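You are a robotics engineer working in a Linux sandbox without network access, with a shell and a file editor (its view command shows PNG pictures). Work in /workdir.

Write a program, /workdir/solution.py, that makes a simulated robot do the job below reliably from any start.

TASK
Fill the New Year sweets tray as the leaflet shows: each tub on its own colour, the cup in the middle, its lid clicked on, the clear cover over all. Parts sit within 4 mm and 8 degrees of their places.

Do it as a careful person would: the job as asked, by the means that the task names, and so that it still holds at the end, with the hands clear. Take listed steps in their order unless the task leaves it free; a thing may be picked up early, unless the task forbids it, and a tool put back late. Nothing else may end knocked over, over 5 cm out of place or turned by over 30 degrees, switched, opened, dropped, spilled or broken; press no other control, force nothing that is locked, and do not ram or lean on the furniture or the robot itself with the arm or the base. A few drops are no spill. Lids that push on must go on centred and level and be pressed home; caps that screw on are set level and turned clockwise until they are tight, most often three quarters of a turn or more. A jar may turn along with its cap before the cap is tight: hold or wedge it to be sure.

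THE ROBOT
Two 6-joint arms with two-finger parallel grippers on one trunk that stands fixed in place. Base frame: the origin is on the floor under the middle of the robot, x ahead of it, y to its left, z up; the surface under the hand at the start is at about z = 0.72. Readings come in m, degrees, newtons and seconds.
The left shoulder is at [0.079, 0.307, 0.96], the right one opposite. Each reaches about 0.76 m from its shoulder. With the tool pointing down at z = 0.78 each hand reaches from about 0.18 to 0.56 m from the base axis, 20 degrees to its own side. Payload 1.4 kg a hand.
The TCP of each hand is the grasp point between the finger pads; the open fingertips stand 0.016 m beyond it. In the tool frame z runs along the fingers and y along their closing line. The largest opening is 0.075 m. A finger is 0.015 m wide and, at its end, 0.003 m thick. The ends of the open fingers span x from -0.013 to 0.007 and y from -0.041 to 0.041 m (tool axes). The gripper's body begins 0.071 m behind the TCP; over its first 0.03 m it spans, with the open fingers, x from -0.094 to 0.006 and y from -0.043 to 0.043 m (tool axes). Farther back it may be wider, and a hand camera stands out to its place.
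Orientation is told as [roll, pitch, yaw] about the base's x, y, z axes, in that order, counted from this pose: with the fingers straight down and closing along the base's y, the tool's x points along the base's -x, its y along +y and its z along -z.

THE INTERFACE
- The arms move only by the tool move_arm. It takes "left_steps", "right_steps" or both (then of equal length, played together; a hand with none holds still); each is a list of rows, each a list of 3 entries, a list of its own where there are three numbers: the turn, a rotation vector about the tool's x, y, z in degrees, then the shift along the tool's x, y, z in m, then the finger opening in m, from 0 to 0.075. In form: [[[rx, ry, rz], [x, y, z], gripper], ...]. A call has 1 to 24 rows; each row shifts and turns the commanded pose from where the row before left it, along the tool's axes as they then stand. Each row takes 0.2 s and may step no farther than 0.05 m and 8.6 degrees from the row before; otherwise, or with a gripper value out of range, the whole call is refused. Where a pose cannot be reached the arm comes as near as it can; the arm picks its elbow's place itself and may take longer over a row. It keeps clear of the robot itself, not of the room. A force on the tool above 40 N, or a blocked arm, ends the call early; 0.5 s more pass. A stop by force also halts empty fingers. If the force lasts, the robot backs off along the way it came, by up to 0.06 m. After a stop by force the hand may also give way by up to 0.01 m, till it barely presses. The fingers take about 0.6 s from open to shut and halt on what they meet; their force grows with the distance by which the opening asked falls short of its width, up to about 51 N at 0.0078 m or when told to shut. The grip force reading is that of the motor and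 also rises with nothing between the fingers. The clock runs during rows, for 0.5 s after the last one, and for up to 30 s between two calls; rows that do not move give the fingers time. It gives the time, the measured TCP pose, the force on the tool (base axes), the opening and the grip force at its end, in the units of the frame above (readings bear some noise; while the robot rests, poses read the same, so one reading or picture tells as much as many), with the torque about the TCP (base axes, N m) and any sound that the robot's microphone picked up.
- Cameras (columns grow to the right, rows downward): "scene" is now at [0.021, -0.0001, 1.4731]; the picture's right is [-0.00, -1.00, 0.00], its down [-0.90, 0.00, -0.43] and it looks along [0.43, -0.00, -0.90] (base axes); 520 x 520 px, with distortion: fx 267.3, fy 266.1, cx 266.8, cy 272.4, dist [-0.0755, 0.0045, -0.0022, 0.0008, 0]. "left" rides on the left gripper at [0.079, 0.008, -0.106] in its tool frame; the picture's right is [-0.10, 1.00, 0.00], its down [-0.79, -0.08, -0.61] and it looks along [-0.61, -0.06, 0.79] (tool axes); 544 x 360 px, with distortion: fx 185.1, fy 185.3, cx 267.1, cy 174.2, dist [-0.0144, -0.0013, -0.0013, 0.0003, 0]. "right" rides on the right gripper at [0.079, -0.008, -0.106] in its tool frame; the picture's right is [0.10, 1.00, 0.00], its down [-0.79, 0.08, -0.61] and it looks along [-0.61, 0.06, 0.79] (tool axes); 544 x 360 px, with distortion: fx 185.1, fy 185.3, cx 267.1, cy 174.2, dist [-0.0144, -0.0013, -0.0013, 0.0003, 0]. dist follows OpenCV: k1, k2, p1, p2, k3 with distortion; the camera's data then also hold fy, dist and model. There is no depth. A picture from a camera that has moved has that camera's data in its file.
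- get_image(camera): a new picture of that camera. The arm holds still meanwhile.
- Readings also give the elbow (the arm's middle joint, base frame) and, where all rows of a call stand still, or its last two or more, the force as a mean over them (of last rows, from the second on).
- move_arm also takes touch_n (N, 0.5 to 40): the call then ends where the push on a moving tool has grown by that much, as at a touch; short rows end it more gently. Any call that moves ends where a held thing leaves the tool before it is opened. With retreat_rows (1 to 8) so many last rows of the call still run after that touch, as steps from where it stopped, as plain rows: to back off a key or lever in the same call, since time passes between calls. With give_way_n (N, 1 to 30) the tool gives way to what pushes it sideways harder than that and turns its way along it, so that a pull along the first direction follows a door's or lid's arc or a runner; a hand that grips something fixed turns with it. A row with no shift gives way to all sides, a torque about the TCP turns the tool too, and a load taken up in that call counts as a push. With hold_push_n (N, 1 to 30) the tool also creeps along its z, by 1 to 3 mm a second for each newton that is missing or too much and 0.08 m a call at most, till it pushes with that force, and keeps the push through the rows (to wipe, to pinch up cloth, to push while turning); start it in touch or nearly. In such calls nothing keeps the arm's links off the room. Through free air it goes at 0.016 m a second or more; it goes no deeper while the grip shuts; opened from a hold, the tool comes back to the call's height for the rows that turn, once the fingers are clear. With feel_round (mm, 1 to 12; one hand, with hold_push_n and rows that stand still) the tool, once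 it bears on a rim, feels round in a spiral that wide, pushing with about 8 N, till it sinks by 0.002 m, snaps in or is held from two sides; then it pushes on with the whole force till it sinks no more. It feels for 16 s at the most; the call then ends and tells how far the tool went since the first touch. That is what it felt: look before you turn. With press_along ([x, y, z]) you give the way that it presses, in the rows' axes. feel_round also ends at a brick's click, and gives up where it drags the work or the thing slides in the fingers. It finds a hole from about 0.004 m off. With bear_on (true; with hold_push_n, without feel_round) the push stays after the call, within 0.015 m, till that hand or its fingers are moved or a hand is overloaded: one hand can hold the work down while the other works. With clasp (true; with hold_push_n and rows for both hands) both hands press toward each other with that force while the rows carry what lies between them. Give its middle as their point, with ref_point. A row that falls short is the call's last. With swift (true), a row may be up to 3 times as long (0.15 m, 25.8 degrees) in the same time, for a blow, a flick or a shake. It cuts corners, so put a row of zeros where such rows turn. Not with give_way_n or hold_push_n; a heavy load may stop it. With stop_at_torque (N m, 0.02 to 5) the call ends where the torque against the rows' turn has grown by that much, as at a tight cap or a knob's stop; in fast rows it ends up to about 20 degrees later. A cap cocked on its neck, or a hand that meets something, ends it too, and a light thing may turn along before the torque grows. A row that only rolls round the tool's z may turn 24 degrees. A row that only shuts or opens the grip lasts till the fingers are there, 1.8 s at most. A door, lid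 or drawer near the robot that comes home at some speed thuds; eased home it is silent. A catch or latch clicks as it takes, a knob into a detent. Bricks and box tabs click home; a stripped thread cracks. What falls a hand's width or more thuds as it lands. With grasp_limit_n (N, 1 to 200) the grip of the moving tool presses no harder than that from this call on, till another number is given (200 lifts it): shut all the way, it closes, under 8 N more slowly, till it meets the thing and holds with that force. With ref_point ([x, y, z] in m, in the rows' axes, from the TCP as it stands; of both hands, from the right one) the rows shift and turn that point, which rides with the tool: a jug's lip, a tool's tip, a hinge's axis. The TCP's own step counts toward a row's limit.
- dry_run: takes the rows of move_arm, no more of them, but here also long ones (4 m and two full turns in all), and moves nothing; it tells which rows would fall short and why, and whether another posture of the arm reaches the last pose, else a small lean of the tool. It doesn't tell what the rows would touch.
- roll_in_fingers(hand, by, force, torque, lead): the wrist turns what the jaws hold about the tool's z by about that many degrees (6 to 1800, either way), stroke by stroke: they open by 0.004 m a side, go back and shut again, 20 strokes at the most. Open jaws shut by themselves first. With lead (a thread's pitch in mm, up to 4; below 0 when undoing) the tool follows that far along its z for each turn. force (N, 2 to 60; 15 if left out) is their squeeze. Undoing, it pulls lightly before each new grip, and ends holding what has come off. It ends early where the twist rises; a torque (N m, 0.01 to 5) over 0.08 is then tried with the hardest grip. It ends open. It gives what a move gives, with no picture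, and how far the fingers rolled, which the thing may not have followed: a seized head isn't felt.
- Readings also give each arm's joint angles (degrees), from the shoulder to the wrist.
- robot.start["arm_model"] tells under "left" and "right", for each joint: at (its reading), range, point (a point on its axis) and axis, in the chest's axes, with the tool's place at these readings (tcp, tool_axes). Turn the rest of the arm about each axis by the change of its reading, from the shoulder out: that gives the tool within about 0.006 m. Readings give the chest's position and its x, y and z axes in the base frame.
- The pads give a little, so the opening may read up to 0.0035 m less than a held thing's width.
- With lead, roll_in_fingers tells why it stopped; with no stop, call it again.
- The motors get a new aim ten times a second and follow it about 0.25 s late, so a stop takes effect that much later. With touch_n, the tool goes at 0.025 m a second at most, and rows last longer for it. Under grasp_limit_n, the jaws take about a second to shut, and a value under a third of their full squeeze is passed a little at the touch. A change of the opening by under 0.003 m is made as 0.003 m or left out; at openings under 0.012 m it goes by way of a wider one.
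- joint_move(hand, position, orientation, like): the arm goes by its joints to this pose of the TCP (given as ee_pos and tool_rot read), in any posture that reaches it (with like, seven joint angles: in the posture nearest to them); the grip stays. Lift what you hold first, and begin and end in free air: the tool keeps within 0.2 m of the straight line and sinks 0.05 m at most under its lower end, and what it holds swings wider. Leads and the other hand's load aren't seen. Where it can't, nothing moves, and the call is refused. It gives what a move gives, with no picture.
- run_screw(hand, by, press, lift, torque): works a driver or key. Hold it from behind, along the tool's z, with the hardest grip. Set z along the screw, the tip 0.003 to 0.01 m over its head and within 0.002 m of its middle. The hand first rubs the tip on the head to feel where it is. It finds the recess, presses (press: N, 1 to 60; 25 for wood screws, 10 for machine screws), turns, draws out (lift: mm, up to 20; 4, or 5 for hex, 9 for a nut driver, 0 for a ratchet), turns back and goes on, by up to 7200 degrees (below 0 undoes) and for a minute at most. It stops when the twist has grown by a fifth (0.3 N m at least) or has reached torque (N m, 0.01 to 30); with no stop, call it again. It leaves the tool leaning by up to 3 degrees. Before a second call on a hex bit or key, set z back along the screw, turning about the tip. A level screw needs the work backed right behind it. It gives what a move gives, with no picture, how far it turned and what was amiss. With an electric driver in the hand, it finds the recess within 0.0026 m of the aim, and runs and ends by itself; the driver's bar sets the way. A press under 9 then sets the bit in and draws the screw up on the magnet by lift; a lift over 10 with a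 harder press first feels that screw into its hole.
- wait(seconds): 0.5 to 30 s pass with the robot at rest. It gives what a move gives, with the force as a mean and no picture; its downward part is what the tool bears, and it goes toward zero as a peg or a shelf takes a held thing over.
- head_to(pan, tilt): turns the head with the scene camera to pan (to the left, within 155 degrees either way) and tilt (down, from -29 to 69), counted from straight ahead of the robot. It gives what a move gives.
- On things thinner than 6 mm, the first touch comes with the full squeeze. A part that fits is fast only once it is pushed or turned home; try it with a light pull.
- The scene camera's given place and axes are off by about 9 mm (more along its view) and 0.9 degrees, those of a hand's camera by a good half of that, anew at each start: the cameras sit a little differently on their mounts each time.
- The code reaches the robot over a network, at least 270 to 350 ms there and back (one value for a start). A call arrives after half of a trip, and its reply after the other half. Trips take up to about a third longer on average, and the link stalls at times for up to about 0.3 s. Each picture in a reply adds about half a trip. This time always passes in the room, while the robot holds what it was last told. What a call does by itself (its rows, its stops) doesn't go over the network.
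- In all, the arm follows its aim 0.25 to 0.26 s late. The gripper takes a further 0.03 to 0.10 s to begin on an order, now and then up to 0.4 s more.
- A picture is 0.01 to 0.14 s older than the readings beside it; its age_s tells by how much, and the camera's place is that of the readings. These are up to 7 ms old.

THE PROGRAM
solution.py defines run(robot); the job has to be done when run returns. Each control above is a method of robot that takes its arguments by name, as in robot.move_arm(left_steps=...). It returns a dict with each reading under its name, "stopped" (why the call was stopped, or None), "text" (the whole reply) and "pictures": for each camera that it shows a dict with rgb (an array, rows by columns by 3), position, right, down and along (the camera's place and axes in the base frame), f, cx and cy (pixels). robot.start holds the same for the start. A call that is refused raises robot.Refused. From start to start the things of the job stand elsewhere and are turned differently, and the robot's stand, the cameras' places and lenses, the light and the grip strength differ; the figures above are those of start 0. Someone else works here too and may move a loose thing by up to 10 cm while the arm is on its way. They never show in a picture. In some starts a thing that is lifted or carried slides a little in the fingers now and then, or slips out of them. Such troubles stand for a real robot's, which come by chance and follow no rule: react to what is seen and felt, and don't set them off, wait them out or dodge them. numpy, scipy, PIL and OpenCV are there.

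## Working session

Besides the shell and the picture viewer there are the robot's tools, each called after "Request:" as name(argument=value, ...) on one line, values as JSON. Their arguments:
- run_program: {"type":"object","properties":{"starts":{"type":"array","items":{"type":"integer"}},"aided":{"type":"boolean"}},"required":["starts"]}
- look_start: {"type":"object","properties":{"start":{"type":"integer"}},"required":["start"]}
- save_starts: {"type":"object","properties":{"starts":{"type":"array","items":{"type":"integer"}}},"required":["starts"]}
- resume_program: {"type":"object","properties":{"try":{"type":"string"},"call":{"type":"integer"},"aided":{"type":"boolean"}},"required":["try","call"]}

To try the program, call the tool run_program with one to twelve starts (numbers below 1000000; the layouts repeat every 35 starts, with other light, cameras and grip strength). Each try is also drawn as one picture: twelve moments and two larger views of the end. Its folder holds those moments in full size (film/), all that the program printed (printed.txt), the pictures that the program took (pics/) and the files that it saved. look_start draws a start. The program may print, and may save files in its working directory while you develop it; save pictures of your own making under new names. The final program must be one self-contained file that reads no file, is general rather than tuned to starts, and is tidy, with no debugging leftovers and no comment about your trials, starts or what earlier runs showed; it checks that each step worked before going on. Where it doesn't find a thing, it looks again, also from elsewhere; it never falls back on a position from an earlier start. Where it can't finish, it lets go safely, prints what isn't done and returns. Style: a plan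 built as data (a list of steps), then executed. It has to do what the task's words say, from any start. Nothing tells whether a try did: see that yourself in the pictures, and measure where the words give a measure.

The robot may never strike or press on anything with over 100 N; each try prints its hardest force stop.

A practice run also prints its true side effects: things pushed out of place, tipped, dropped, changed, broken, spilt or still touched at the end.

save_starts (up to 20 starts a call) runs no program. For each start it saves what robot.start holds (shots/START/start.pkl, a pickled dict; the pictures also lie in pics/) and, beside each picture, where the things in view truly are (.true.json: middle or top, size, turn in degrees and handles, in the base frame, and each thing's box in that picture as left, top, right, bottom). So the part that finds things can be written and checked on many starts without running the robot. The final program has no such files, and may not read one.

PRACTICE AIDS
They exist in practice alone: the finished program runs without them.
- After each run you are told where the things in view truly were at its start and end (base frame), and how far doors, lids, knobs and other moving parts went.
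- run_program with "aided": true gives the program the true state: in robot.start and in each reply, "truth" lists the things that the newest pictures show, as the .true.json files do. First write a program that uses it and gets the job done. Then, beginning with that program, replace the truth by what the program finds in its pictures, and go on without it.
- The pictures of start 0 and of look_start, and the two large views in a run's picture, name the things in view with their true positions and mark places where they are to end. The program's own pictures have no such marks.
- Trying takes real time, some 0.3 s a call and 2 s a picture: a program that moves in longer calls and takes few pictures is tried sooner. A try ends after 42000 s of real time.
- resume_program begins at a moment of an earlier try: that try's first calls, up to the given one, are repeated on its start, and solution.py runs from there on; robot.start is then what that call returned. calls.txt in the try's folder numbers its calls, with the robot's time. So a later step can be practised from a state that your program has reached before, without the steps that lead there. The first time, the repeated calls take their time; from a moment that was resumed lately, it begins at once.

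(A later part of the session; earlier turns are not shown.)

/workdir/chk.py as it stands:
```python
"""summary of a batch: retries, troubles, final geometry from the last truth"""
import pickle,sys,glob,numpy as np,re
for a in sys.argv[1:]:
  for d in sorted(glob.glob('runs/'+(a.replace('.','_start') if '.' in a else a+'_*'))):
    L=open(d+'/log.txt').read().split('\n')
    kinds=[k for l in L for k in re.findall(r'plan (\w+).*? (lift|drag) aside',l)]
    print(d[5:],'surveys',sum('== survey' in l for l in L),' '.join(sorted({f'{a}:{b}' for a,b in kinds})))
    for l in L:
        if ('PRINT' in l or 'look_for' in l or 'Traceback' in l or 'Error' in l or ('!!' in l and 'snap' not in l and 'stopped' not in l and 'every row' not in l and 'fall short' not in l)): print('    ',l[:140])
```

Request:
run_program(starts=[47,69,46,54,55,56,59,60,61,62,63,64], aided=true)

```text
start 47: the program ran to its end; ended at 902 s after 611 calls; force stops 0; side effects: none; picture: runs/023_start47/film.png
truly, at the start (base frame, m): lacquer sweets tray middle [0.46, 0.13, 0.729], turned -90.0 degrees; candied kumquat tub middle [0.219, -0.167, 0.737], turned -128.0 degrees; coconut ribbon tub middle [0.282, 0.019, 0.737], turned 108.0 degrees; pumpkin seed tub middle [0.262, 0.13, 0.737], turned 40.0 degrees; candied ginger tub middle [0.538, -0.155, 0.737], turned 151.0 degrees; candied tamarind tub middle [0.534, -0.036, 0.737], turned 10.0 degrees; lotus seed tub middle [0.426, -0.084, 0.737], turned 60.0 degrees; melon seed cup middle [0.311, 0.227, 0.743], turned -93.0 degrees; clear tray cover middle [0.447, 0.381, 0.759], turned -91.0 degrees; gold cup lid middle [0.545, 0.248, 0.725], turned 180.0 degrees; small coffee glass middle [0.387, -0.36,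 0.759], turned -90.0 degrees; small coffee glass middle [0.475, -0.365, 0.759], turned -90.0 degrees; coffee serving board middle [0.415, -0.57, 0.729], turned -90.0 degrees; blue phin cup middle [0.44, -0.28, 0.75], turned -90.0 degrees; red phin cup middle [0.535, -0.465, 0.75], turned -90.0 degrees; small coffee glass middle [0.563, -0.37, 0.759], turned -90.0 degrees
truly, at the end (base frame, m): lacquer sweets tray middle [0.46, 0.13, 0.729], turned -90.0 degrees; candied kumquat tub middle [0.46, 0.07, 0.744], turned -91.0 degrees; coconut ribbon tub middle [0.513, 0.1, 0.744], turned -30.0 degrees; pumpkin seed tub middle [0.511, 0.159, 0.744], turned 30.0 degrees; candied ginger tub middle [0.461, 0.19, 0.744], turned 90.0 degrees; candied tamarind tub middle [0.408, 0.16, 0.744], turned 150.0 degrees; lotus seed tub middle [0.408, 0.1, 0.744], turned -150.0 degrees; melon seed cup middle [0.459, 0.13, 0.75], turned -172.0 degrees; clear tray cover middle [0.46, 0.129, 0.766], turned 98.0 degrees; gold cup lid middle [0.459, 0.13, 0.773], turned 99.0 degrees; small coffee glass middle [0.387, -0.36, 0.759], turned -90.0 degrees; coffee serving board middle [0.415, -0.57, 0.729], turned -90.0 degrees; small coffee glass middle [0.475, -0.365, 0.759], turned -90.0 degrees; blue phin cup middle [0.44, -0.28, 0.75], turned -90.0 degrees; red phin cup middle [0.535, -0.465, 0.75], turned -90.0 degrees; small coffee glass middle [0.563, -0.37, 0.759], turned -90.0 degrees

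start 69: the program ran to its end; ended at 864 s after 557 calls; force stops 0; side effects: none; picture: runs/023_start69/film.png
truly, at the start (base frame, m): lacquer sweets tray middle [0.46, -0.07, 0.729], turned -90.0 degrees; candied kumquat tub middle [0.211, -0.317, 0.737], turned 23.0 degrees; coconut ribbon tub middle [0.292, -0.165, 0.737], turned -67.0 degrees; pumpkin seed tub middle [0.447, -0.246, 0.737], turned 2.0 degrees; candied ginger tub middle [0.563, -0.369, 0.737], turned 176.0 degrees; candied tamarind tub middle [0.566, -0.227, 0.737], turned 0.0 degrees; lotus seed tub middle [0.443, -0.365, 0.737], turned 159.0 degrees; melon seed cup middle [0.304, -0.055, 0.743], turned -109.0 degrees; clear tray cover middle [0.406, 0.163, 0.759], turned -88.0 degrees; gold cup lid middle [0.545, 0.048, 0.725], turned 180.0 degrees; blue phin cup middle [0.44, -0.48, 0.75], turned -90.0 degrees; small coffee glass middle [0.387, -0.56, 0.759], turned -90.0 degrees; small coffee glass middle [0.475, -0.565, 0.759], turned -90.0 degrees; gold phin lid middle [0.545, -0.48, 0.737], turned -90.0 degrees; lantern leaflet middle [0.686, 0.07, 0.853], turned 90.0 degrees
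truly, at the end (base frame, m): lacquer sweets tray middle [0.46, -0.07, 0.729], turned -90.0 degrees; candied kumquat tub middle [0.461, -0.13, 0.744], turned -90.0 degrees; coconut ribbon tub middle [0.511, -0.1, 0.744], turned -30.0 degrees; pumpkin seed tub middle [0.512, -0.041, 0.744], turned 31.0 degrees; candied ginger tub middle [0.46, -0.01, 0.744], turned 91.0 degrees; candied tamarind tub middle [0.408, -0.04, 0.744], turned 150.0 degrees; lotus seed tub middle [0.408, -0.101, 0.744], turned -150.0 degrees; melon seed cup middle [0.461, -0.071, 0.75], turned -82.0 degrees; clear tray cover middle [0.461, -0.071, 0.766], turned 160.0 degrees; gold cup lid middle [0.461, -0.071, 0.773], turned 81.0 degrees; small coffee glass middle [0.387, -0.56, 0.759], turned -90.0 degrees; brass clamp frame middle [0.183, 0.72, 0.732], turned -90.0 degrees; blue phin cup middle [0.44, -0.48, 0.75], turned -90.0 degrees; small coffee glass middle [0.475, -0.565, 0.759], turned -90.0 degrees; mailer leaflet middle [0.516, 0.505, 0.853], turned 90.0 degrees; gold phin lid middle [0.545, -0.48, 0.737], turned -90.0 degrees
place white tub: the white tub is not where it was seen

start 46: the program ran to its end; ended at 1790 s after 864 calls; force stops 0; side effects: phin glass2 was pushed out of place; picture: runs/023_start46/film.png
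truly, at the start (base frame, m): lacquer sweets tray middle [0.46, 0.03, 0.729], turned -90.0 degrees; candied kumquat tub middle [0.299, -0.212, 0.737], turned 22.0 degrees; coconut ribbon tub middle [0.237, -0.026, 0.737], turned -174.0 degrees; pumpkin seed tub middle [0.559, -0.13, 0.737], turned -6.0 degrees; candied ginger tub middle [0.562, -0.221, 0.737], turned -94.0 degrees; candied tamarind tub middle [0.395, -0.266, 0.737], turned -170.0 degrees; lotus seed tub middle [0.473, -0.252, 0.737], turned -177.0 degrees; melon seed cup middle [0.231, 0.087, 0.743], turned -148.0 degrees; clear tray cover middle [0.46, 0.27, 0.759], turned -90.0 degrees; gold cup lid middle [0.545, 0.148, 0.725], turned 180.0 degrees; blue phin cup middle [0.44, -0.38, 0.75], turned -90.0 degrees; gold phin lid middle [0.545, -0.38, 0.737], turned -90.0 degrees; small coffee glass middle [0.387, -0.46, 0.759], turned -90.0 degrees; lantern leaflet middle [0.686, 0.17, 0.853], turned 90.0 degrees; small coffee glass middle [0.475, -0.465, 0.759], turned -90.0 degrees; sweets tray leaflet middle [0.716, -0.25, 0.853], turned -90.0 degrees
truly, at the end (base frame, m): lacquer sweets tray middle [0.483, 0.022, 0.729], turned -86.0 degrees; candied kumquat tub middle [0.486, -0.038, 0.744], turned -88.0 degrees; coconut ribbon tub middle [0.537, -0.004, 0.744], turned -26.0 degrees; pumpkin seed tub middle [0.533, 0.055, 0.744], turned 34.0 degrees; candied ginger tub middle [0.479, 0.083, 0.744], turned 94.0 degrees; candied tamarind tub middle [0.429, 0.05, 0.744], turned 153.0 degrees; lotus seed tub middle [0.433, -0.011, 0.744], turned -147.0 degrees; clear tray cover middle [0.46, 0.27, 0.759], turned -90.0 degrees; gold cup lid middle [0.545, 0.148, 0.725], turned 180.0 degrees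; small coffee glass middle [0.387, -0.46, 0.759], turned -90.0 degrees; blue phin cup middle [0.44, -0.38, 0.75], turned -90.0 degrees; coffee serving board middle [0.415, -0.67, 0.729], turned -90.0 degrees; small coffee glass middle [0.287, -0.144, 0.759], turned 31.0 degrees; mailer leaflet middle [0.517, 0.605, 0.853], turned 90.0 degrees; brass clamp frame middle [0.183, 0.82, 0.732], turned -90.0 degrees; frame rest middle [0.183, 0.82, 0.725], turned -90.0 degrees
place green tub: stopped in row 6 (right hand): the held thing left the tool; the commanded pose is now the measured one
place cup: the cup is not where it was seen
place cup: the cup is nowhere to be seen
place cup: the cup is nowhere to be seen
place cup: the grip has missed the cup
place cup: the cup is not where it was seen
place cup: the cup is not where it was seen
place cup: the mat is not in view
place cup: the cup is not where it was seen
place cup: the grip has missed the cup
place cup: the cup does not sit well in the fingers
place cup: the cup is nowhere to be seen
place cup: the cup is not where it was seen
not done: place cup
not done: place lid
not done: click lid
not done: place cover

start 54: the program ran to its end; ended at 895 s after 602 calls; force stops 0; side effects: none; picture: runs/023_start54/film.png
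truly, at the start (base frame, m): lacquer sweets tray middle [0.46, 0.08, 0.729], turned -90.0 degrees; candied kumquat tub middle [0.331, -0.211, 0.737], turned -147.0 degrees; coconut ribbon tub middle [0.215, 0.094, 0.737], turned -163.0 degrees; pumpkin seed tub middle [0.467, -0.079, 0.737], turned -84.0 degrees; candied ginger tub middle [0.562, -0.204, 0.737], turned 178.0 degrees; candied tamarind tub middle [0.567, -0.092, 0.737], turned -6.0 degrees; lotus seed tub middle [0.44, -0.223, 0.737], turned -179.0 degrees; melon seed cup middle [0.304, 0.134, 0.743], turned 92.0 degrees; clear tray cover middle [0.46, 0.32, 0.759], turned -90.0 degrees; gold cup lid middle [0.545, 0.198, 0.725], turned 180.0 degrees; blue phin cup middle [0.44, -0.33, 0.75], turned -90.0 degrees; small coffee glass middle [0.387, -0.41, 0.759], turned -90.0 degrees; gold phin lid middle [0.545, -0.33, 0.737], turned -90.0 degrees; small coffee glass middle [0.475, -0.415, 0.759], turned -90.0 degrees; sweets tray leaflet middle [0.716, -0.2, 0.853], turned -90.0 degrees; small coffee glass middle [0.563, -0.42, 0.759], turned -90.0 degrees
truly, at the end (base frame, m): lacquer sweets tray middle [0.46, 0.08, 0.729], turned -90.0 degrees; candied kumquat tub middle [0.461, 0.02, 0.744], turned -90.0 degrees; coconut ribbon tub middle [0.513, 0.051, 0.744], turned -30.0 degrees; pumpkin seed tub middle [0.512, 0.111, 0.744], turned 29.0 degrees; candied ginger tub middle [0.461, 0.14, 0.744], turned 90.0 degrees; candied tamarind tub middle [0.408, 0.111, 0.744], turned 150.0 degrees; lotus seed tub middle [0.408, 0.05, 0.744], turned -151.0 degrees; melon seed cup middle [0.459, 0.08, 0.75], turned 3.0 degrees; clear tray cover middle [0.46, 0.079, 0.766], turned 103.0 degrees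; gold cup lid middle [0.459, 0.08, 0.773], turned -162.0 degrees; small coffee glass middle [0.387, -0.41, 0.759], turned -90.0 degrees; coffee serving board middle [0.415, -0.62, 0.729], turned -90.0 degrees; small coffee glass middle [0.475, -0.415, 0.759], turned -90.0 degrees; blue phin cup middle [0.44, -0.33, 0.75], turned -90.0 degrees; red phin cup middle [0.535, -0.515, 0.75], turned -90.0 degrees; mailer leaflet middle [0.517, 0.655, 0.853], turned 90.0 degrees

start 55: the program ran to its end; ended at 929 s after 605 calls; force stops 0; side effects: none; picture: runs/023_start55/film.png
truly, at the start (base frame, m): lacquer sweets tray middle [0.52, 0.073, 0.729], turned -87.0 degrees; candied kumquat tub middle [0.347, -0.174, 0.737], turned 89.0 degrees; coconut ribbon tub middle [0.327, -0.048, 0.737], turned -143.0 degrees; pumpkin seed tub middle [0.519, -0.108, 0.737], turned 8.0 degrees; candied ginger tub middle [0.61, -0.206, 0.737], turned 163.0 degrees; candied tamarind tub middle [0.608, -0.092, 0.737], turned -2.0 degrees; lotus seed tub middle [0.499, -0.224, 0.737], turned 143.0 degrees; melon seed cup middle [0.354, 0.099, 0.743], turned -111.0 degrees; clear tray cover middle [0.509, 0.33, 0.759], turned -92.0 degrees; gold cup lid middle [0.595, 0.198, 0.725], turned 180.0 degrees; blue phin cup middle [0.49, -0.33, 0.75], turned -90.0 degrees; small coffee glass middle [0.437, -0.41, 0.759], turned -90.0 degrees; gold phin lid middle [0.595, -0.33, 0.737], turned -90.0 degrees; small coffee glass middle [0.525, -0.415, 0.759], turned -90.0 degrees; small coffee glass middle [0.613, -0.42, 0.759], turned -90.0 degrees; sweets tray leaflet middle [0.766, -0.2, 0.853], turned -90.0 degrees
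truly, at the end (base frame, m): lacquer sweets tray middle [0.521, 0.073, 0.729], turned -87.0 degrees; candied kumquat tub middle [0.525, 0.013, 0.744], turned -87.0 degrees; coconut ribbon tub middle [0.573, 0.046, 0.744], turned -27.0 degrees; pumpkin seed tub middle [0.57, 0.105, 0.744], turned 33.0 degrees; candied ginger tub middle [0.519, 0.133, 0.744], turned 93.0 degrees; candied tamarind tub middle [0.467, 0.1, 0.744], turned 153.0 degrees; lotus seed tub middle [0.47, 0.04, 0.744], turned -147.0 degrees; melon seed cup middle [0.52, 0.073, 0.75], turned -133.0 degrees; clear tray cover middle [0.522, 0.072, 0.766], turned -166.0 degrees; gold cup lid middle [0.52, 0.073, 0.773], turned -175.0 degrees; small coffee glass middle [0.437, -0.41, 0.759], turned -90.0 degrees; coffee serving board middle [0.465, -0.62, 0.729], turned -90.0 degrees; blue phin cup middle [0.49, -0.33, 0.75], turned -90.0 degrees; small coffee glass middle [0.525, -0.415, 0.759], turned -90.0 degrees

start 56: the program ran to its end; ended at 767 s after 513 calls; force stops 0; side effects: none; picture: runs/023_start56/film.png
truly, at the start (base frame, m): lacquer sweets tray middle [0.451, -0.072, 0.729], turned -90.0 degrees; candied kumquat tub middle [0.259, -0.302, 0.737], turned 84.0 degrees; coconut ribbon tub middle [0.325, -0.464, 0.737], turned -32.0 degrees; pumpkin seed tub middle [0.41, -0.232, 0.737], turned 61.0 degrees; candied ginger tub middle [0.561, -0.374, 0.737], turned 178.0 degrees; candied tamarind tub middle [0.55, -0.253, 0.737], turned 3.0 degrees; lotus seed tub middle [0.446, -0.375, 0.737], turned 167.0 degrees; melon seed cup middle [0.283, -0.087, 0.743], turned -3.0 degrees; clear tray cover middle [0.427, 0.157, 0.759], turned -90.0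 degrees; gold cup lid middle [0.271, 0.038, 0.725], turned -179.0 degrees; mailer leaflet middle [0.516, 0.505, 0.853], turned 90.0 degrees; blue phin cup middle [0.44, -0.48, 0.75], turned -90.0 degrees; small coffee glass middle [0.387, -0.56, 0.759], turned -90.0 degrees; gold phin lid middle [0.545, -0.48, 0.737], turned -90.0 degrees; small coffee glass middle [0.475, -0.565, 0.759], turned -90.0 degrees
truly, at the end (base frame, m): lacquer sweets tray middle [0.451, -0.072, 0.729], turned -90.0 degrees; candied kumquat tub middle [0.45, -0.133, 0.744], turned -91.0 degrees; coconut ribbon tub middle [0.502, -0.102, 0.744], turned -30.0 degrees; pumpkin seed tub middle [0.503, -0.043, 0.744], turned 31.0 degrees; candied ginger tub middle [0.452, -0.012, 0.744], turned 90.0 degrees; candied tamarind tub middle [0.398, -0.042, 0.744], turned 150.0 degrees; lotus seed tub middle [0.398, -0.102, 0.744], turned -150.0 degrees; melon seed cup middle [0.451, -0.072, 0.75], turned -114.0 degrees; clear tray cover middle [0.451, -0.074, 0.766], turned 164.0 degrees; gold cup lid middle [0.451, -0.072, 0.773], turned -34.0 degrees; small coffee glass middle [0.387, -0.56, 0.759], turned -90.0 degrees; blue phin cup middle [0.44, -0.48, 0.75], turned -90.0 degrees; brass clamp frame middle [0.183, 0.72, 0.732], turned -90.0 degrees; frame rest middle [0.183, 0.72, 0.725], turned -90.0 degrees; small coffee glass middle [0.475, -0.565, 0.759], turned -90.0 degrees; gold phin lid middle [0.545, -0.48, 0.737], turned -90.0 degrees

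start 59: the program ran to its end; ended at 817 s after 534 calls; force stops 0; side effects: none; picture: runs/023_start59/film.png
truly, at the start (base frame, m): lacquer sweets tray middle [0.46, 0.08, 0.729], turned -90.0 degrees; candied kumquat tub middle [0.459, -0.091, 0.737], turned -16.0 degrees; coconut ribbon tub middle [0.289, -0.054, 0.737], turned 80.0 degrees; pumpkin seed tub middle [0.232, -0.181, 0.737], turned -171.0 degrees; candied ginger tub middle [0.556, -0.225, 0.737], turned 162.0 degrees; candied tamarind tub middle [0.556, -0.088, 0.737], turned 96.0 degrees; lotus seed tub middle [0.456, -0.211, 0.737], turned -147.0 degrees; melon seed cup middle [0.385, 0.198, 0.743], turned -90.0 degrees; clear tray cover middle [0.451, 0.322, 0.759], turned -91.0 degrees; gold cup lid middle [0.302, 0.09, 0.725], turned -157.0 degrees; blue phin cup middle [0.44, -0.33, 0.75], turned -90.0 degrees; small coffee glass middle [0.387, -0.41, 0.759], turned -90.0 degrees; gold phin lid middle [0.545, -0.33, 0.737], turned -90.0 degrees; small coffee glass middle [0.475, -0.415, 0.759], turned -90.0 degrees; small coffee glass middle [0.563, -0.42, 0.759], turned -90.0 degrees; sweets tray leaflet middle [0.716, -0.2, 0.853], turned -90.0 degrees
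truly, at the end (base frame, m): lacquer sweets tray middle [0.46, 0.08, 0.729], turned -90.0 degrees; candied kumquat tub middle [0.46, 0.02, 0.744], turned -91.0 degrees; coconut ribbon tub middle [0.512, 0.05, 0.744], turned -29.0 degrees; pumpkin seed tub middle [0.512, 0.11, 0.744], turned 30.0 degrees; candied ginger tub middle [0.459, 0.14, 0.744], turned 91.0 degrees; candied tamarind tub middle [0.408, 0.11, 0.744], turned 150.0 degrees; lotus seed tub middle [0.408, 0.049, 0.744], turned -150.0 degrees; melon seed cup middle [0.459, 0.08, 0.75], turned 145.0 degrees; clear tray cover middle [0.459, 0.078, 0.766], turned 91.0 degrees; gold cup lid middle [0.459, 0.08, 0.773], turned 69.0 degrees; small coffee glass middle [0.387, -0.41, 0.759], turned -90.0 degrees; coffee serving board middle [0.415, -0.62, 0.729], turned -90.0 degrees; small coffee glass middle [0.475, -0.415, 0.759], turned -90.0 degrees; blue phin cup middle [0.44, -0.33, 0.75], turned -90.0 degrees; mailer leaflet middle [0.517, 0.655, 0.853], turned 90.0 degrees; red phin cup middle [0.535, -0.515, 0.75], turned -90.0 degrees

start 60: the program ran to its end; ended at 918 s after 591 calls; force stops 0; side effects: none; picture: runs/023_start60/film.png
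truly, at the start (base frame, m): lacquer sweets tray middle [0.46, -0.02, 0.729], turned -90.0 degrees; candied kumquat tub middle [0.327, -0.244, 0.737], turned -158.0 degrees; coconut ribbon tub middle [0.273, 0.051, 0.737], turned -73.0 degrees; pumpkin seed tub middle [0.442, -0.189, 0.737], turned 125.0 degrees; candied ginger tub middle [0.562, -0.329, 0.737], turned 166.0 degrees; candied tamarind tub middle [0.56, -0.22, 0.737], turned 16.0 degrees; lotus seed tub middle [0.438, -0.317, 0.737], turned 165.0 degrees; melon seed cup middle [0.279, -0.132, 0.743], turned 47.0 degrees; clear tray cover middle [0.321, 0.21, 0.759], turned -94.0 degrees; gold cup lid middle [0.522, 0.146, 0.725], turned -164.0 degrees; blue phin cup middle [0.44, -0.43, 0.75], turned -90.0 degrees; small coffee glass middle [0.387, -0.51, 0.759], turned -90.0 degrees; gold phin lid middle [0.545, -0.43, 0.737], turned -90.0 degrees; small coffee glass middle [0.475, -0.515, 0.759], turned -90.0 degrees; sweets tray leaflet middle [0.716, -0.3, 0.853], turned -90.0 degrees; small coffee glass middle [0.563, -0.52, 0.759], turned -90.0 degrees
truly, at the end (base frame, m): lacquer sweets tray middle [0.46, -0.02, 0.729], turned -90.0 degrees; candied kumquat tub middle [0.46, -0.081, 0.744], turned -90.0 degrees; coconut ribbon tub middle [0.512, -0.051, 0.744], turned -30.0 degrees; pumpkin seed tub middle [0.512, 0.009, 0.744], turned 30.0 degrees; candied ginger tub middle [0.461, 0.04, 0.744], turned 90.0 degrees; candied tamarind tub middle [0.408, 0.011, 0.744], turned 150.0 degrees; lotus seed tub middle [0.408, -0.05, 0.744], turned -150.0 degrees; melon seed cup middle [0.461, -0.02, 0.75], turned 83.0 degrees; clear tray cover middle [0.461, -0.022, 0.766], turned 162.0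 degrees; gold cup lid middle [0.461, -0.02, 0.773], turned 101.0 degrees; small coffee glass middle [0.387, -0.51, 0.759], turned -90.0 degrees; blue phin cup middle [0.44, -0.43, 0.75], turned -90.0 degrees; small coffee glass middle [0.475, -0.515, 0.759], turned -90.0 degrees; mailer leaflet middle [0.517, 0.555, 0.853], turned 90.0 degrees; coffee serving board middle [0.415, -0.72, 0.729], turned -90.0 degrees; gold phin lid middle [0.545, -0.43, 0.737], turned -90.0 degrees
place pink tub: stopped in row 1 (right hand): the held thing left the tool; the commanded pose is now the measured one

start 61: the program ran to its end; ended at 798 s after 520 calls; force stops 0; side effects: none; picture: runs/023_start61/film.png
truly, at the start (base frame, m): lacquer sweets tray middle [0.46, 0.08, 0.729], turned -90.0 degrees; candied kumquat tub middle [0.266, -0.096, 0.737], turned 22.0 degrees; coconut ribbon tub middle [0.244, 0.024, 0.737], turned 17.0 degrees; pumpkin seed tub middle [0.489, -0.089, 0.737], turned 94.0 degrees; candied ginger tub middle [0.556, -0.211, 0.737], turned 178.0 degrees; candied tamarind tub middle [0.37, -0.202, 0.737], turned -167.0 degrees; lotus seed tub middle [0.479, -0.214, 0.737], turned 177.0 degrees; melon seed cup middle [0.288, 0.142, 0.743], turned 16.0 degrees; clear tray cover middle [0.46, 0.32, 0.759], turned -90.0 degrees; gold cup lid middle [0.545, 0.198, 0.725], turned 180.0 degrees; blue phin cup middle [0.44, -0.33, 0.75], turned -90.0 degrees; small coffee glass middle [0.387, -0.41, 0.759], turned -90.0 degrees; lantern leaflet middle [0.686, 0.22, 0.853], turned 90.0 degrees; gold phin lid middle [0.545, -0.33, 0.737], turned -90.0 degrees; small coffee glass middle [0.475, -0.415, 0.759], turned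 -90.0 degrees; sweets tray leaflet middle [0.716, -0.2, 0.853], turned -90.0 degrees
truly, at the end (base frame, m): lacquer sweets tray middle [0.46, 0.08, 0.729], turned -90.0 degrees; candied kumquat tub middle [0.461, 0.019, 0.744], turned -90.0 degrees; coconut ribbon tub middle [0.512, 0.049, 0.744], turned -30.0 degrees; pumpkin seed tub middle [0.512, 0.11, 0.744], turned 30.0 degrees; candied ginger tub middle [0.461, 0.14, 0.744], turned 90.0 degrees; candied tamarind tub middle [0.408, 0.11, 0.744], turned 150.0 degrees; lotus seed tub middle [0.408, 0.049, 0.744], turned -150.0 degrees; melon seed cup middle [0.46, 0.079, 0.75], turned -8.0 degrees; clear tray cover middle [0.46, 0.079, 0.766], turned 99.0 degrees; gold cup lid middle [0.46, 0.079, 0.773], turned -177.0 degrees; small coffee glass middle [0.387, -0.41, 0.759], turned -90.0 degrees; coffee serving board middle [0.415, -0.62, 0.729], turned -90.0 degrees; small coffee glass middle [0.475, -0.415, 0.759], turned -90.0 degrees; blue phin cup middle [0.44, -0.33, 0.75], turned -90.0 degrees; red phin cup middle [0.535, -0.515, 0.75], turned -90.0 degrees; mailer leaflet middle [0.517, 0.655, 0.853], turned 90.0 degrees

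start 62: the program ran to its end; ended at 886 s after 591 calls; force stops 0; side effects: none; picture: runs/023_start62/film.png
truly, at the start (base frame, m): lacquer sweets tray middle [0.51, 0.08, 0.729], turned -90.0 degrees; candied kumquat tub middle [0.386, -0.092, 0.737], turned 57.0 degrees; coconut ribbon tub middle [0.446, -0.223, 0.737], turned 139.0 degrees; pumpkin seed tub middle [0.522, -0.091, 0.737], turned -2.0 degrees; candied ginger tub middle [0.262, -0.147, 0.737], turned -20.0 degrees; candied tamarind tub middle [0.606, -0.116, 0.737], turned -159.0 degrees; lotus seed tub middle [0.582, -0.228, 0.737], turned 62.0 degrees; melon seed cup middle [0.306, 0.055, 0.743], turned 71.0 degrees; clear tray cover middle [0.507, 0.326, 0.759], turned -90.0 degrees; gold cup lid middle [0.595, 0.198, 0.725], turned 180.0 degrees; small coffee glass middle [0.437, -0.41, 0.759], turned -90.0 degrees; coffee serving board middle [0.465, -0.62, 0.729], turned -90.0 degrees; small coffee glass middle [0.525, -0.415, 0.759], turned -90.0 degrees; blue phin cup middle [0.49, -0.33, 0.75], turned -90.0 degrees; red phin cup middle [0.585, -0.515, 0.75], turned -90.0 degrees; small coffee glass middle [0.613, -0.42, 0.759], turned -90.0 degrees
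truly, at the end (base frame, m): lacquer sweets tray middle [0.51, 0.079, 0.729], turned -90.0 degrees; candied kumquat tub middle [0.511, 0.019, 0.744], turned -90.0 degrees; coconut ribbon tub middle [0.561, 0.05, 0.744], turned -30.0 degrees; pumpkin seed tub middle [0.562, 0.109, 0.744], turned 30.0 degrees; candied ginger tub middle [0.511, 0.139, 0.744], turned 90.0 degrees; candied tamarind tub middle [0.458, 0.11, 0.744], turned 150.0 degrees; lotus seed tub middle [0.457, 0.05, 0.744], turned -151.0 degrees; melon seed cup middle [0.511, 0.079, 0.75], turned -73.0 degrees; clear tray cover middle [0.51, 0.078, 0.766], turned -64.0 degrees; gold cup lid middle [0.511, 0.079, 0.773], turned 164.0 degrees; small coffee glass middle [0.437, -0.41, 0.759], turned -90.0 degrees; coffee serving board middle [0.465, -0.62, 0.729], turned -90.0 degrees; blue phin cup middle [0.49, -0.33, 0.75], turned -90.0 degrees; small coffee glass middle [0.525, -0.415, 0.759], turned -90.0 degrees; red phin cup middle [0.585, -0.515, 0.75], turned -90.0 degrees; brass clamp frame middle [0.233, 0.87, 0.732], turned -90.0 degrees

start 63: the program ran to its end; ended at 931 s after 628 calls; force stops 0; side effects: none; picture: runs/023_start63/film.png
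truly, at the start (base frame, m): lacquer sweets tray middle [0.51, 0.03, 0.729], turned -90.0 degrees; candied kumquat tub middle [0.379, -0.237, 0.737], turned -107.0 degrees; coconut ribbon tub middle [0.438, -0.142, 0.737], turned 179.0 degrees; pumpkin seed tub middle [0.57, -0.128, 0.737], turned 3.0 degrees; candied ginger tub middle [0.619, -0.27, 0.737], turned -175.0 degrees; candied tamarind tub middle [0.337, -0.107, 0.737], turned 97.0 degrees; lotus seed tub middle [0.529, -0.248, 0.737], turned 167.0 degrees; melon seed cup middle [0.326, -0.004, 0.743], turned 152.0 degrees; clear tray cover middle [0.332, 0.276, 0.759], turned 84.0 degrees; gold cup lid middle [0.547, 0.304, 0.725], turned -106.0 degrees; mailer leaflet middle [0.566, 0.605, 0.853], turned 90.0 degrees; blue phin cup middle [0.49, -0.38, 0.75], turned -90.0 degrees; small coffee glass middle [0.437, -0.46, 0.759], turned -90.0 degrees; small coffee glass middle [0.525, -0.465, 0.759], turned -90.0 degrees; gold phin lid middle [0.595, -0.38, 0.737], turned -90.0 degrees; brass clamp frame middle [0.233, 0.82, 0.732], turned -90.0 degrees
truly, at the end (base frame, m): lacquer sweets tray middle [0.51, 0.03, 0.729], turned -90.0 degrees; candied kumquat tub middle [0.51, -0.03, 0.744], turned -90.0 degrees; coconut ribbon tub middle [0.561, 0.001, 0.744], turned -30.0 degrees; pumpkin seed tub middle [0.562, 0.061, 0.744], turned 30.0 degrees; candied ginger tub middle [0.51, 0.091, 0.744], turned 90.0 degrees; candied tamarind tub middle [0.458, 0.061, 0.744], turned 150.0 degrees; lotus seed tub middle [0.458, 0.001, 0.744], turned -150.0 degrees; melon seed cup middle [0.511, 0.031, 0.75], turned 25.0 degrees; clear tray cover middle [0.511, 0.029, 0.766], turned -15.0 degrees;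 gold cup lid middle [0.511, 0.031, 0.773], turned 173.0 degrees; small coffee glass middle [0.437, -0.46, 0.759], turned -90.0 degrees; blue phin cup middle [0.49, -0.38, 0.75], turned -90.0 degrees; small coffee glass middle [0.525, -0.465, 0.759], turned -90.0 degrees; coffee serving board middle [0.465, -0.67, 0.729], turned -90.0 degrees; mailer leaflet middle [0.566, 0.605, 0.853], turned 90.0 degrees

start 64: the program ran to its end; ended at 697 s after 484 calls; force stops 0; side effects: none; picture: runs/023_start64/film.png
truly, at the start (base frame, m): lacquer sweets tray middle [0.51, -0.02, 0.729], turned -90.0 degrees; candied kumquat tub middle [0.334, -0.287, 0.737], turned 179.0 degrees; coconut ribbon tub middle [0.338, -0.125, 0.737], turned -38.0 degrees; pumpkin seed tub middle [0.518, -0.192, 0.737], turned 12.0 degrees; candied ginger tub middle [0.615, -0.301, 0.737], turned 170.0 degrees; candied tamarind tub middle [0.598, -0.181, 0.737], turned 0.0 degrees; lotus seed tub middle [0.533, -0.3, 0.737], turned -174.0 degrees; melon seed cup middle [0.353, -0.015, 0.743], turned 151.0 degrees; clear tray cover middle [0.508, 0.215, 0.759], turned -90.0 degrees; gold cup lid middle [0.298, 0.118, 0.725], turned -116.0 degrees; blue phin cup middle [0.49, -0.43, 0.75], turned -90.0 degrees; small coffee glass middle [0.437, -0.51, 0.759], turned -90.0 degrees; lantern leaflet middle [0.736, 0.12, 0.853], turned 90.0 degrees
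truly, at the end (base frame, m): lacquer sweets tray middle [0.51, -0.02, 0.729], turned -90.0 degrees; candied kumquat tub middle [0.51, -0.079, 0.744], turned -90.0 degrees; coconut ribbon tub middle [0.562, -0.049, 0.744], turned -30.0 degrees; pumpkin seed tub middle [0.562, 0.011, 0.744], turned 29.0 degrees; candied ginger tub middle [0.51, 0.04, 0.744], turned 90.0 degrees; candied tamarind tub middle [0.458, 0.009, 0.744], turned 151.0 degrees; lotus seed tub middle [0.458, -0.05, 0.744], turned -150.0 degrees; melon seed cup middle [0.511, -0.02, 0.75], turned 164.0 degrees; clear tray cover middle [0.511, -0.022, 0.766], turned -180.0 degrees; gold cup lid middle [0.511, -0.02, 0.773], turned -71.0 degrees; small coffee glass middle [0.437, -0.51, 0.759], turned -90.0 degrees; brass clamp frame middle [0.233, 0.77, 0.732], turned -90.0 degrees; blue phin cup middle [0.49, -0.43, 0.75], turned -90.0 degrees; frame rest middle [0.233, 0.77, 0.725], turned -90.0 degrees; small coffee glass middle [0.525, -0.515, 0.759], turned -90.0 degrees; coffee serving board middle [0.465, -0.72, 0.729], turned -90.0 degrees
```

```bash
cd /workdir && python chk.py 023 2>&1 | cut -c1-220 | head -80; cat lg.sh; grep -n "cup" runs/023_start46/log.txt | cut -c1-230 | head -80
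```

```text
023_start46 surveys 22 yellow:lift
     [88] PRINT place green tub: stopped in row 6 (right hand): the held thing left the tool; the commanded pose is now the measured one
     [405] PRINT place cup: the cup is not where it was seen
     [414]  look_for cup [226.7, 86.0]
     [419]  look_for cup [454.2, 26.5]
     [423]  look_for cup [300.0, -100.0]
     [426]  look_for cup [300.0, 100.0]
     [435]  look_for cup [300.0, -300.0]
     [441]  look_for cup [300.0, 300.0]
     [448]  look_for cup [480.0, -100.0]
     [456]  look_for cup [480.0, 100.0]
     [464]  look_for cup [480.0, -300.0]
     [471]  look_for cup [480.0, 300.0]
     [471] PRINT place cup: the cup is nowhere to be seen
     [479]  look_for cup [226.7, 86.0]
     [483]  look_for cup [454.2, 26.5]
     [487]  look_for cup [300.0, -100.0]
     [491]  look_for cup [300.0, 100.0]
     [499]  look_for cup [300.0, -300.0]
     [507]  look_for cup [300.0, 300.0]
     [513]  look_for cup [480.0, -100.0]
     [517]  look_for cup [480.0, 100.0]
     [520]  look_for cup [480.0, -300.0]
     [528]  look_for cup [480.0, 300.0]
     [528] PRINT place cup: the cup is nowhere to be seen
     [538]  look_for cup [226.7, 86.0]
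     [543]  look_for cup [454.2, 26.5]
     [547]  look_for cup [300.0, -100.0]
     [551]  look_for cup [300.0, 100.0]
     [555]  look_for cup [300.0, -300.0]
     [563]  look_for cup [300.0, 300.0]
     [566]  look_for cup [480.0, -100.0]
     [570]  look_for cup [480.0, 100.0]
     [580]  look_for cup [480.0, -300.0]
     [597] PRINT place cup: the grip has missed the cup
     [606]  look_for cup [459.3, -456.8]
     [611] PRINT place cup: the cup is not where it was seen
     [620]  look_for cup [451.9, -456.1]
     [632] PRINT place cup: the cup is not where it was seen
     [642]  look_for cup [456.0, -482.9]
     [653] PRINT place cup: the mat is not in view
     [661]  look_for cup [450.5, -474.8]
     [667] PRINT place cup: the cup is not where it was seen
     [677]  look_for cup [455.4, -479.0]
     [693] PRINT place cup: the grip has missed the cup
     [703]  look_for cup [456.4, -464.2]
     [727] PRINT place cup: the cup does not sit well in the fingers
     [742]    !! {'right hand out of reach, approached as far as the arm can': "row 1 (row 1: the arm would meet the robot's body; short by 0.005
     [743]    !! {'right hand out of reach, approached as far as the arm can': "row 1 (row 1: the arm would meet the robot's body; short by 0.007
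     [744]    !! {'right hand out of reach, approached as far as the arm can': "row 1 (row 1: the arm would meet the robot's body; short by 0.007
     [758]  look_for cup [322.2, -99.3]
     [762]  look_for cup [476.7, 18.1]
     [767]  look_for cup [300.0, -100.0]
     [770]  look_for cup [300.0, 100.0]
     [777]  look_for cup [300.0, -300.0]
     [784]  look_for cup [300.0, 300.0]
     [791]  look_for cup [480.0, -100.0]
     [797]  look_for cup [480.0, 100.0]
     [804]  look_for cup [480.0, -300.0]
     [812]  look_for cup [480.0, 300.0]
     [812] PRINT place cup: the cup is nowhere to be seen
     [822]  look_for cup [322.2, -99.3]
     [826]  look_for cup [476.7, 18.1]
     [830]  look_for cup [300.0, -100.0]
     [834]  look_for cup [300.0, 100.0]
     [841]  look_for cup [300.0, -300.0]
     [848]  look_for cup [300.0, 300.0]
     [856]  look_for cup [480.0, -100.0]
     [859] PRINT place cup: the cup is not where it was seen
     [864] PRINT not done: place cup
     [864] PRINT not done: place lid
     [864] PRINT not done: click lid
     [864] PRINT not done: place cover
023_start47 surveys 15 green:lift orange:lift yellow:lift
023_start54 surveys 15 brown:drag brown:lift pink:drag yellow:lift
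023_start55 surveys 15 brown:drag orange:lift yellow:lift
023_start56 surveys 13 orange:lift
023_start59 surveys 13 green:lift
023_start60 surveys 15 pink:lift
     [211] PRINT place pink tub: stopped in row 1 (right hand): the held thing left the tool; the commanded pose is now the measured one
#!/bin/bash
# lg.sh RUN FROM TO : compact log between call numbers
awk -v a=${2:-0} -v b=${3:-99999} '{n=substr($1,2)+0; if(substr($0,1,1)=="["&&n>=a&&n<=b) print}' runs/${1/./_start}/log.txt | grep -v 'cal ag\|every row\|settle 0.001' | sed "s/ true \[.*\] [-0-9.]* / /; s/ true \[.*//; s/pick \[.*//; s/, /,/g; s/hand out of reach,approached as far as the arm can/OOR/" | cut -c1-${W:-140}
2:[8] == survey t None cpu 1 seated 0 missing ['green tub', 'pink tub', 'orange tub', 'white tub', 'brown tub', 'yellow tub', 'cup', 'lid', 'cover']
26:[66]  discover cup err [-4.4, -1.0, 0.3] yaw 0.0 tilt 0.1/0 true [0.231, 0.087, 0.743] -148.0
115:[400] plan cup seat right lean -15 cant 0 tilt 0 cost 5.4 pick [225.8, 86.4, 772.4] q [55.0, 47.0, 91.0, 43.0, -15.0, 84.0]
116:[405]  measure cup False 0.0 err [71.6, -47.0, 0.3] yaw 0.0 tilt 0.1/0 true [0.155, 0.133, 0.743] -150.0 
117:[405]  discover cup None
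118:[405] PRINT place cup: the cup is not where it was seen
119:[410]  discover cup None
120:[410] == survey t None cpu 82 seated 6 missing ['cup']
121:[414]  look_for cup [226.7, 86.0]
122:[414]  measure cup False 0.0 err [71.6, -47.0, 0.3] yaw 0.0 tilt 0.1/0 true [0.155, 0.133, 0.743] -150.0 
123:[414]  discover cup None
124:[419]  look_for cup [454.2, 26.5]
125:[419]  measure cup False 0.0 err [71.6, -47.0, 0.3] yaw 0.0 tilt 0.1/0 true [0.155, 0.133, 0.743] -150.0 
126:[419]  discover cup None
127:[423]  look_for cup [300.0, -100.0]
128:[423]  measure cup False 0.0 err [71.6, -47.0, 0.3] yaw 0.0 tilt 0.1/0 true [0.155, 0.133, 0.743] -150.0 
129:[423]  discover cup None
130:[426]  look_for cup [300.0, 100.0]
131:[426]  measure cup False 0.0 err [71.6, -47.0, 0.3] yaw 0.0 tilt 0.1/0 true [0.155, 0.133, 0.743] -150.0 
132:[426]  discover cup None
133:[435]  look_for cup [300.0, -300.0]
134:[435]  measure cup False 0.0 err [71.6, -47.0, 0.3] yaw 0.0 tilt 0.1/0 true [0.155, 0.133, 0.743] -150.0 
135:[435]  discover cup None
136:[441]  look_for cup [300.0, 300.0]
137:[441]  measure cup False 0.0 err [71.6, -47.0, 0.3] yaw 0.0 tilt 0.1/0 true [0.155, 0.133, 0.743] -150.0 
138:[441]  discover cup None
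139:[448]  look_for cup [480.0, -100.0]
140:[448]  measure cup False 0.0 err [71.6, -47.0, 0.3] yaw 0.0 tilt 0.1/0 true [0.155, 0.133, 0.743] -150.0 
141:[448]  discover cup None
142:[456]  look_for cup [480.0, 100.0]
143:[456]  measure cup False 0.0 err [71.6, -47.0, 0.3] yaw 0.0 tilt 0.1/0 true [0.155, 0.133, 0.743] -150.0 
144:[456]  discover cup err [285.9, -102.9, 32.8] yaw 0.0 tilt 18.2/0 true [0.155, 0.133, 0.743] -150.0
145:[456]  measure cup False 0.52 err [71.6, -47.0, 0.3] yaw 0.0 tilt 0.1/0 true [0.155, 0.133, 0.743] -150.0 
146:[464]  look_for cup [480.0, -300.0]
147:[464]  measure cup False 0.0 err [71.6, -47.0, 0.3] yaw 0.0 tilt 0.1/0 true [0.155, 0.133, 0.743] -150.0 
148:[464]  discover cup None
149:[471]  look_for cup [480.0, 300.0]
150:[471]  measure cup False 0.0 err [71.6, -47.0, 0.3] yaw 0.0 tilt 0.1/0 true [0.155, 0.133, 0.743] -150.0 
151:[471]  discover cup None
152:[471] PRINT place cup: the cup is nowhere to be seen
153:[476]  discover cup None
154:[476] == survey t None cpu 161 seated 6 missing ['cup']
155:[479]  look_for cup [226.7, 86.0]
156:[479]  measure cup False 0.0 err [71.6, -47.0, 0.3] yaw 0.0 tilt 0.1/0 true [0.155, 0.133, 0.743] -150.0 
157:[479]  discover cup None
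158:[483]  look_for cup [454.2, 26.5]
159:[483]  measure cup False 0.11 err [71.6, -47.0, 0.3] yaw 0.0 tilt 0.1/0 true [0.155, 0.133, 0.743] -150.0 
160:[483]  discover cup None
161:[487]  look_for cup [300.0, -100.0]
162:[487]  measure cup False 0.0 err [71.6, -47.0, 0.3] yaw 0.0 tilt 0.1/0 true [0.155, 0.133, 0.743] -150.0 
163:[487]  discover cup None
164:[491]  look_for cup [300.0, 100.0]
165:[491]  measure cup False 0.0 err [71.6, -47.0, 0.3] yaw 0.0 tilt 0.1/0 true [0.155, 0.133, 0.743] -150.0 
166:[491]  discover cup err [275.4, -80.6, 21.9] yaw 0.0 tilt 10.6/0 true [0.155, 0.133, 0.743] -150.0
167:[491]  measure cup False 0.5 err [71.6, -47.0, 0.3] yaw 0.0 tilt 0.1/0 true [0.155, 0.133, 0.743] -150.0 
168:[499]  look_for cup [300.0, -300.0]
169:[499]  measure cup False 0.0 err [71.6, -47.0, 0.3] yaw 0.0 tilt 0.1/0 true [0.155, 0.133, 0.743] -150.0 
170:[499]  discover cup None
171:[507]  look_for cup [300.0, 300.0]
172:[507]  measure cup False 0.0 err [71.6, -47.0, 0.3] yaw 0.0 tilt 0.1/0 true [0.155, 0.133, 0.743] -150.0 
173:[507]  discover cup None
174:[513]  look_for cup [480.0, -100.0]
175:[513]  measure cup False 0.0 err [71.6, -47.0, 0.3] yaw 0.0 tilt 0.1/0 true [0.155, 0.133, 0.743] -150.0 
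176:[513]  discover cup None
177:[517]  look_for cup [480.0, 100.0]
178:[517]  measure cup False 0.0 err [71.6, -47.0, 0.3] yaw 0.0 tilt 0.1/0 true [0.155, 0.133, 0.743] -150.0 
179:[517]  discover cup None
180:[520]  look_for cup [480.0, -300.0]
181:[520]  measure cup False 0.0 err [71.6, -47.0, 0.3] yaw 0.0 tilt 0.1/0 true [0.155, 0.133, 0.743] -150.0 
182:[520]  discover cup None
183:[528]  look_for cup [480.0, 300.0]
184:[528]  measure cup False 0.0 err [71.6, -47.0, 0.3] yaw 0.0 tilt 0.1/0 true [0.155, 0.133, 0.743] -150.0 
185:[528]  discover cup None
186:[528] PRINT place cup: the cup is nowhere to be seen
187:[533]  discover cup None
188:[533] == survey t None cpu 235 seated 6 missing ['cup']
189:[538]  look_for cup [226.7, 86.0]
190:[538]  measure cup False 0.08 err [71.6, -47.0, 0.3] yaw 0.0 tilt 0.1/0 true [0.155, 0.133, 0.743] -150.0 
191:[538]  discover cup None
192:[543]  look_for cup [454.2, 26.5]
```

View /workdir/runs/023_start46/film.png

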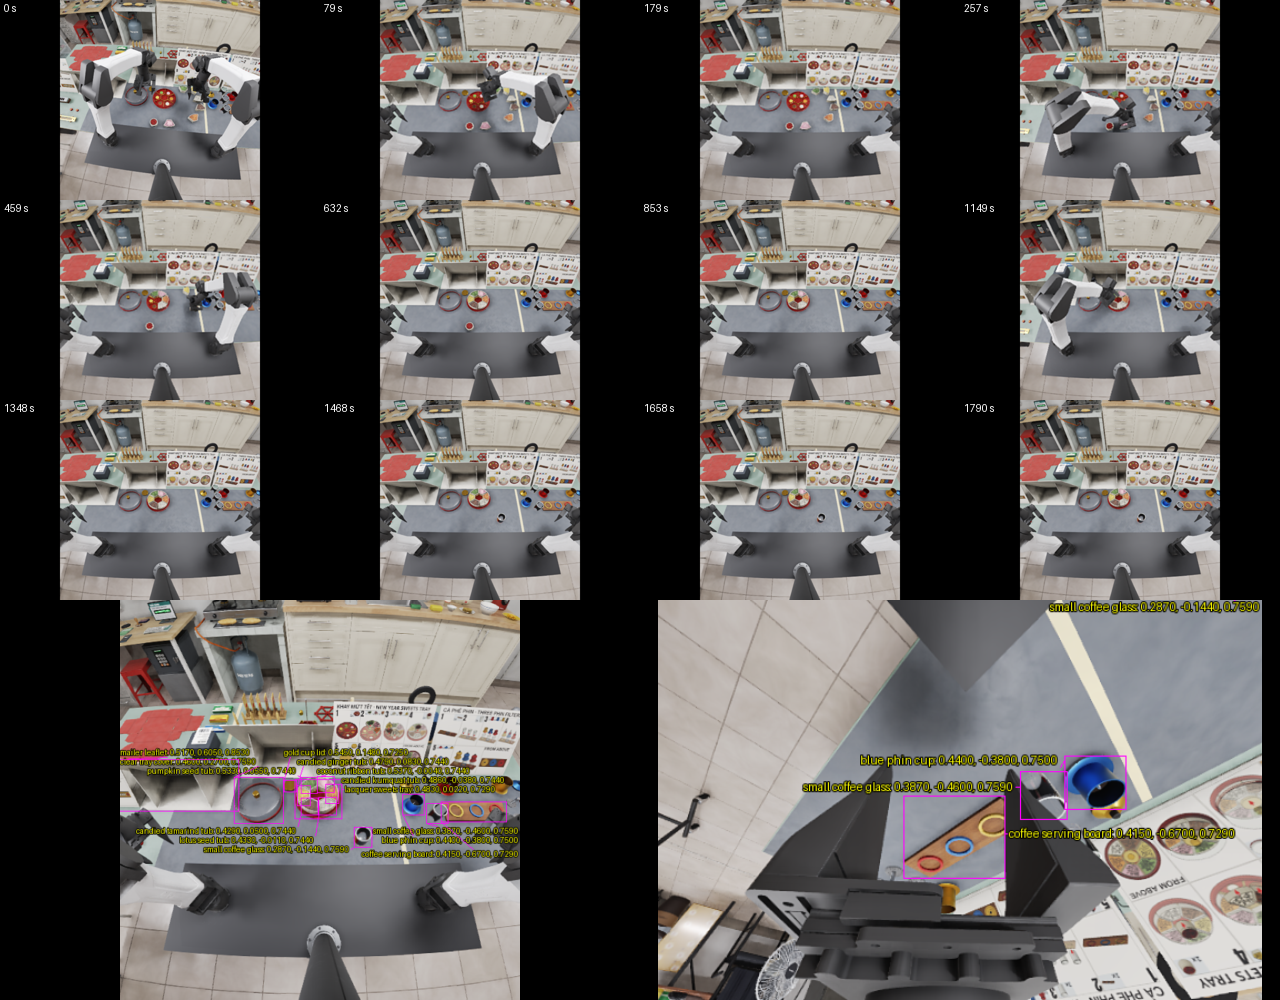

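```bash
cd /workdir && ls runs/023_start46/pics | head -100 | tr '\n' ' '; echo; sed -n 398,416p runs/023_start46/calls.txt | cut -c1-150; cat t51.py; python t51.py 023.46:398:415 'melon seed cup' | cut -c1-200
```

```text
000_left.json 000_left.png 000_right.json 000_right.png 000_scene.json 000_scene.png 001_left.json 001_left.png 002_right.json 002_right.png 009_scene.json 009_scene.png 014_left.json 014_left.png 018_left.json 018_left.png 021_left.json 021_left.png 027_left.json 027_left.png 032_left.json 032_left.png 035_left.json 035_left.png 049_right.json 049_right.png 055_right.json 055_right.png 058_right.json 058_right.png 063_right.json 063_right.png 068_right.json 068_right.png 072_right.json 072_right.png 080_scene.json 080_scene.png 081_scene.json 081_scene.png 088_right.json 088_right.png 117_scene.json 117_scene.png 122_right.json 122_right.png 143_right.json 143_right.png 157_right.json 157_right.png 163_scene.json 163_scene.png 169_left.json 169_left.png 191_left.json 191_left.png 207_left.json 207_left.png 214_scene.json 214_scene.png 219_right.json 219_right.png 236_right.json 236_right.png 252_right.json 252_right.png 258_scene.json 258_scene.png 262_right.json 262_right.png 281_right.json 281_right.png 297_right.json 297_right.png 303_scene.json 303_scene.png 309_right.json 309_right.png 327_right.json 327_right.png 343_right.json 343_right.png 349_scene.json 349_scene.png 354_right.json 354_right.png 384_right.json 384_right.png 392_scene.json 392_scene.png 397_left.json 397_left.png 418_left.json 418_left.png 436_left.json 436_left.png 441_scene.json 441_scene.png 446_right.json 446_right.png 
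398 626.1 s dry_run
399 631.6 s move_arm
400 632.1 s get_image
401 633.5 s dry_run
402 639.2 s move_arm
403 642.2 s move_arm
404 643.2 s move_arm
405 643.6 s get_image
406 653.9 s move_arm
407 654.5 s dry_run
408 660.2 s move_arm
409 663.1 s move_arm
410 663.4 s get_image
411 665.1 s dry_run
412 670.6 s move_arm
413 671.7 s move_arm
414 672.1 s get_image
415 681.8 s dry_run
416 684.7 s move_arm
from dev import *
import sys
run,a,b=sys.argv[1].split(':'); st,log=pickle.load(open(f"runs/{run.replace('.','_start')}/log.pkl",'rb'))
for i in range(int(a),int(b)):
    n,k,r=log[i]
    for h in SIDE:
        if f'{h}_steps' in k and n=='move_arm': print(i+1,h,len(k[f'{h}_steps']),r[f'{h}_ee_pos'],r[f'{h}_tool_rot'],r[f'{h}_contact_force'],[(t['centre'],t['yaw']) for t in r.get('truth') or [] if sys.argv[2] in t['name']])
    if n!='move_arm': print(i+1,n,k.get('camera'),[(t['centre'],t['yaw']) for t in r.get('truth') or [] if sys.argv[2] in t['name']])
399 left 23 [0.1718, 0.475, 0.9302] [-0.6, -1.8, 46.9] [-0.2, -1.5, -0.8] [([0.231, 0.087, 0.743], -148.0)]
400 get_image scene [([0.231, 0.087, 0.743], -148.0)]
401 dry_run None [([0.231, 0.087, 0.743], -148.0)]
402 right 24 [0.2987, -0.047, 0.857] [1.8, 8.7, -37.5] [-4.8, -2.6, 0.0] [([0.231, 0.087, 0.743], -148.0)]
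403 right 10 [0.2263, 0.0933, 0.8138] [1.8, 14.3, -29.7] [-0.7, -0.4, 0.2] [([0.17, 0.124, 0.743], -150.0)]
404 right 1 [0.2288, 0.0985, 0.8149] [2.3, 14.8, -29.5] [-1.7, -2.0, 0.7] [([0.155, 0.133, 0.743], -150.0)]
405 get_image right [([0.155, 0.133, 0.743], -150.0)]
406 right 2 [0.2289, 0.0976, 0.8497] [1.7, 14.9, -29.6] [-0.1, -0.6, -1.0] [([0.155, 0.133, 0.743], -150.0)]
407 dry_run None [([0.155, 0.133, 0.743], -150.0)]
408 right 24 [0.2465, -0.3247, 0.915] [1.7, 1.3, -46.3] [1.7, 0.9, -0.2] [([0.155, 0.133, 0.743], -150.0)]
409 right 10 [0.1799, -0.4757, 0.9271] [0.2, -1.6, -50.5] [-0.1, 1.5, -1.0] [([0.155, 0.133, 0.743], -150.0)]
410 get_image scene [([0.155, 0.133, 0.743], -150.0)]
411 dry_run None [([0.155, 0.133, 0.743], -150.0)]
412 left 23 [0.2491, 0.0893, 0.8899] [-2.7, 14.2, 11.4] [1.1, 0.0, -0.4] [([0.155, 0.133, 0.743], -150.0)]
413 left 1 [0.2467, 0.0881, 0.8877] [-2.3, 14.4, 11.5] [-0.1, 0.2, 0.7] [([0.155, 0.133, 0.743], -150.0)]
414 get_image left [([0.155, 0.133, 0.743], -150.0)]
415 dry_run None [([0.155, 0.133, 0.743], -150.0)]
```

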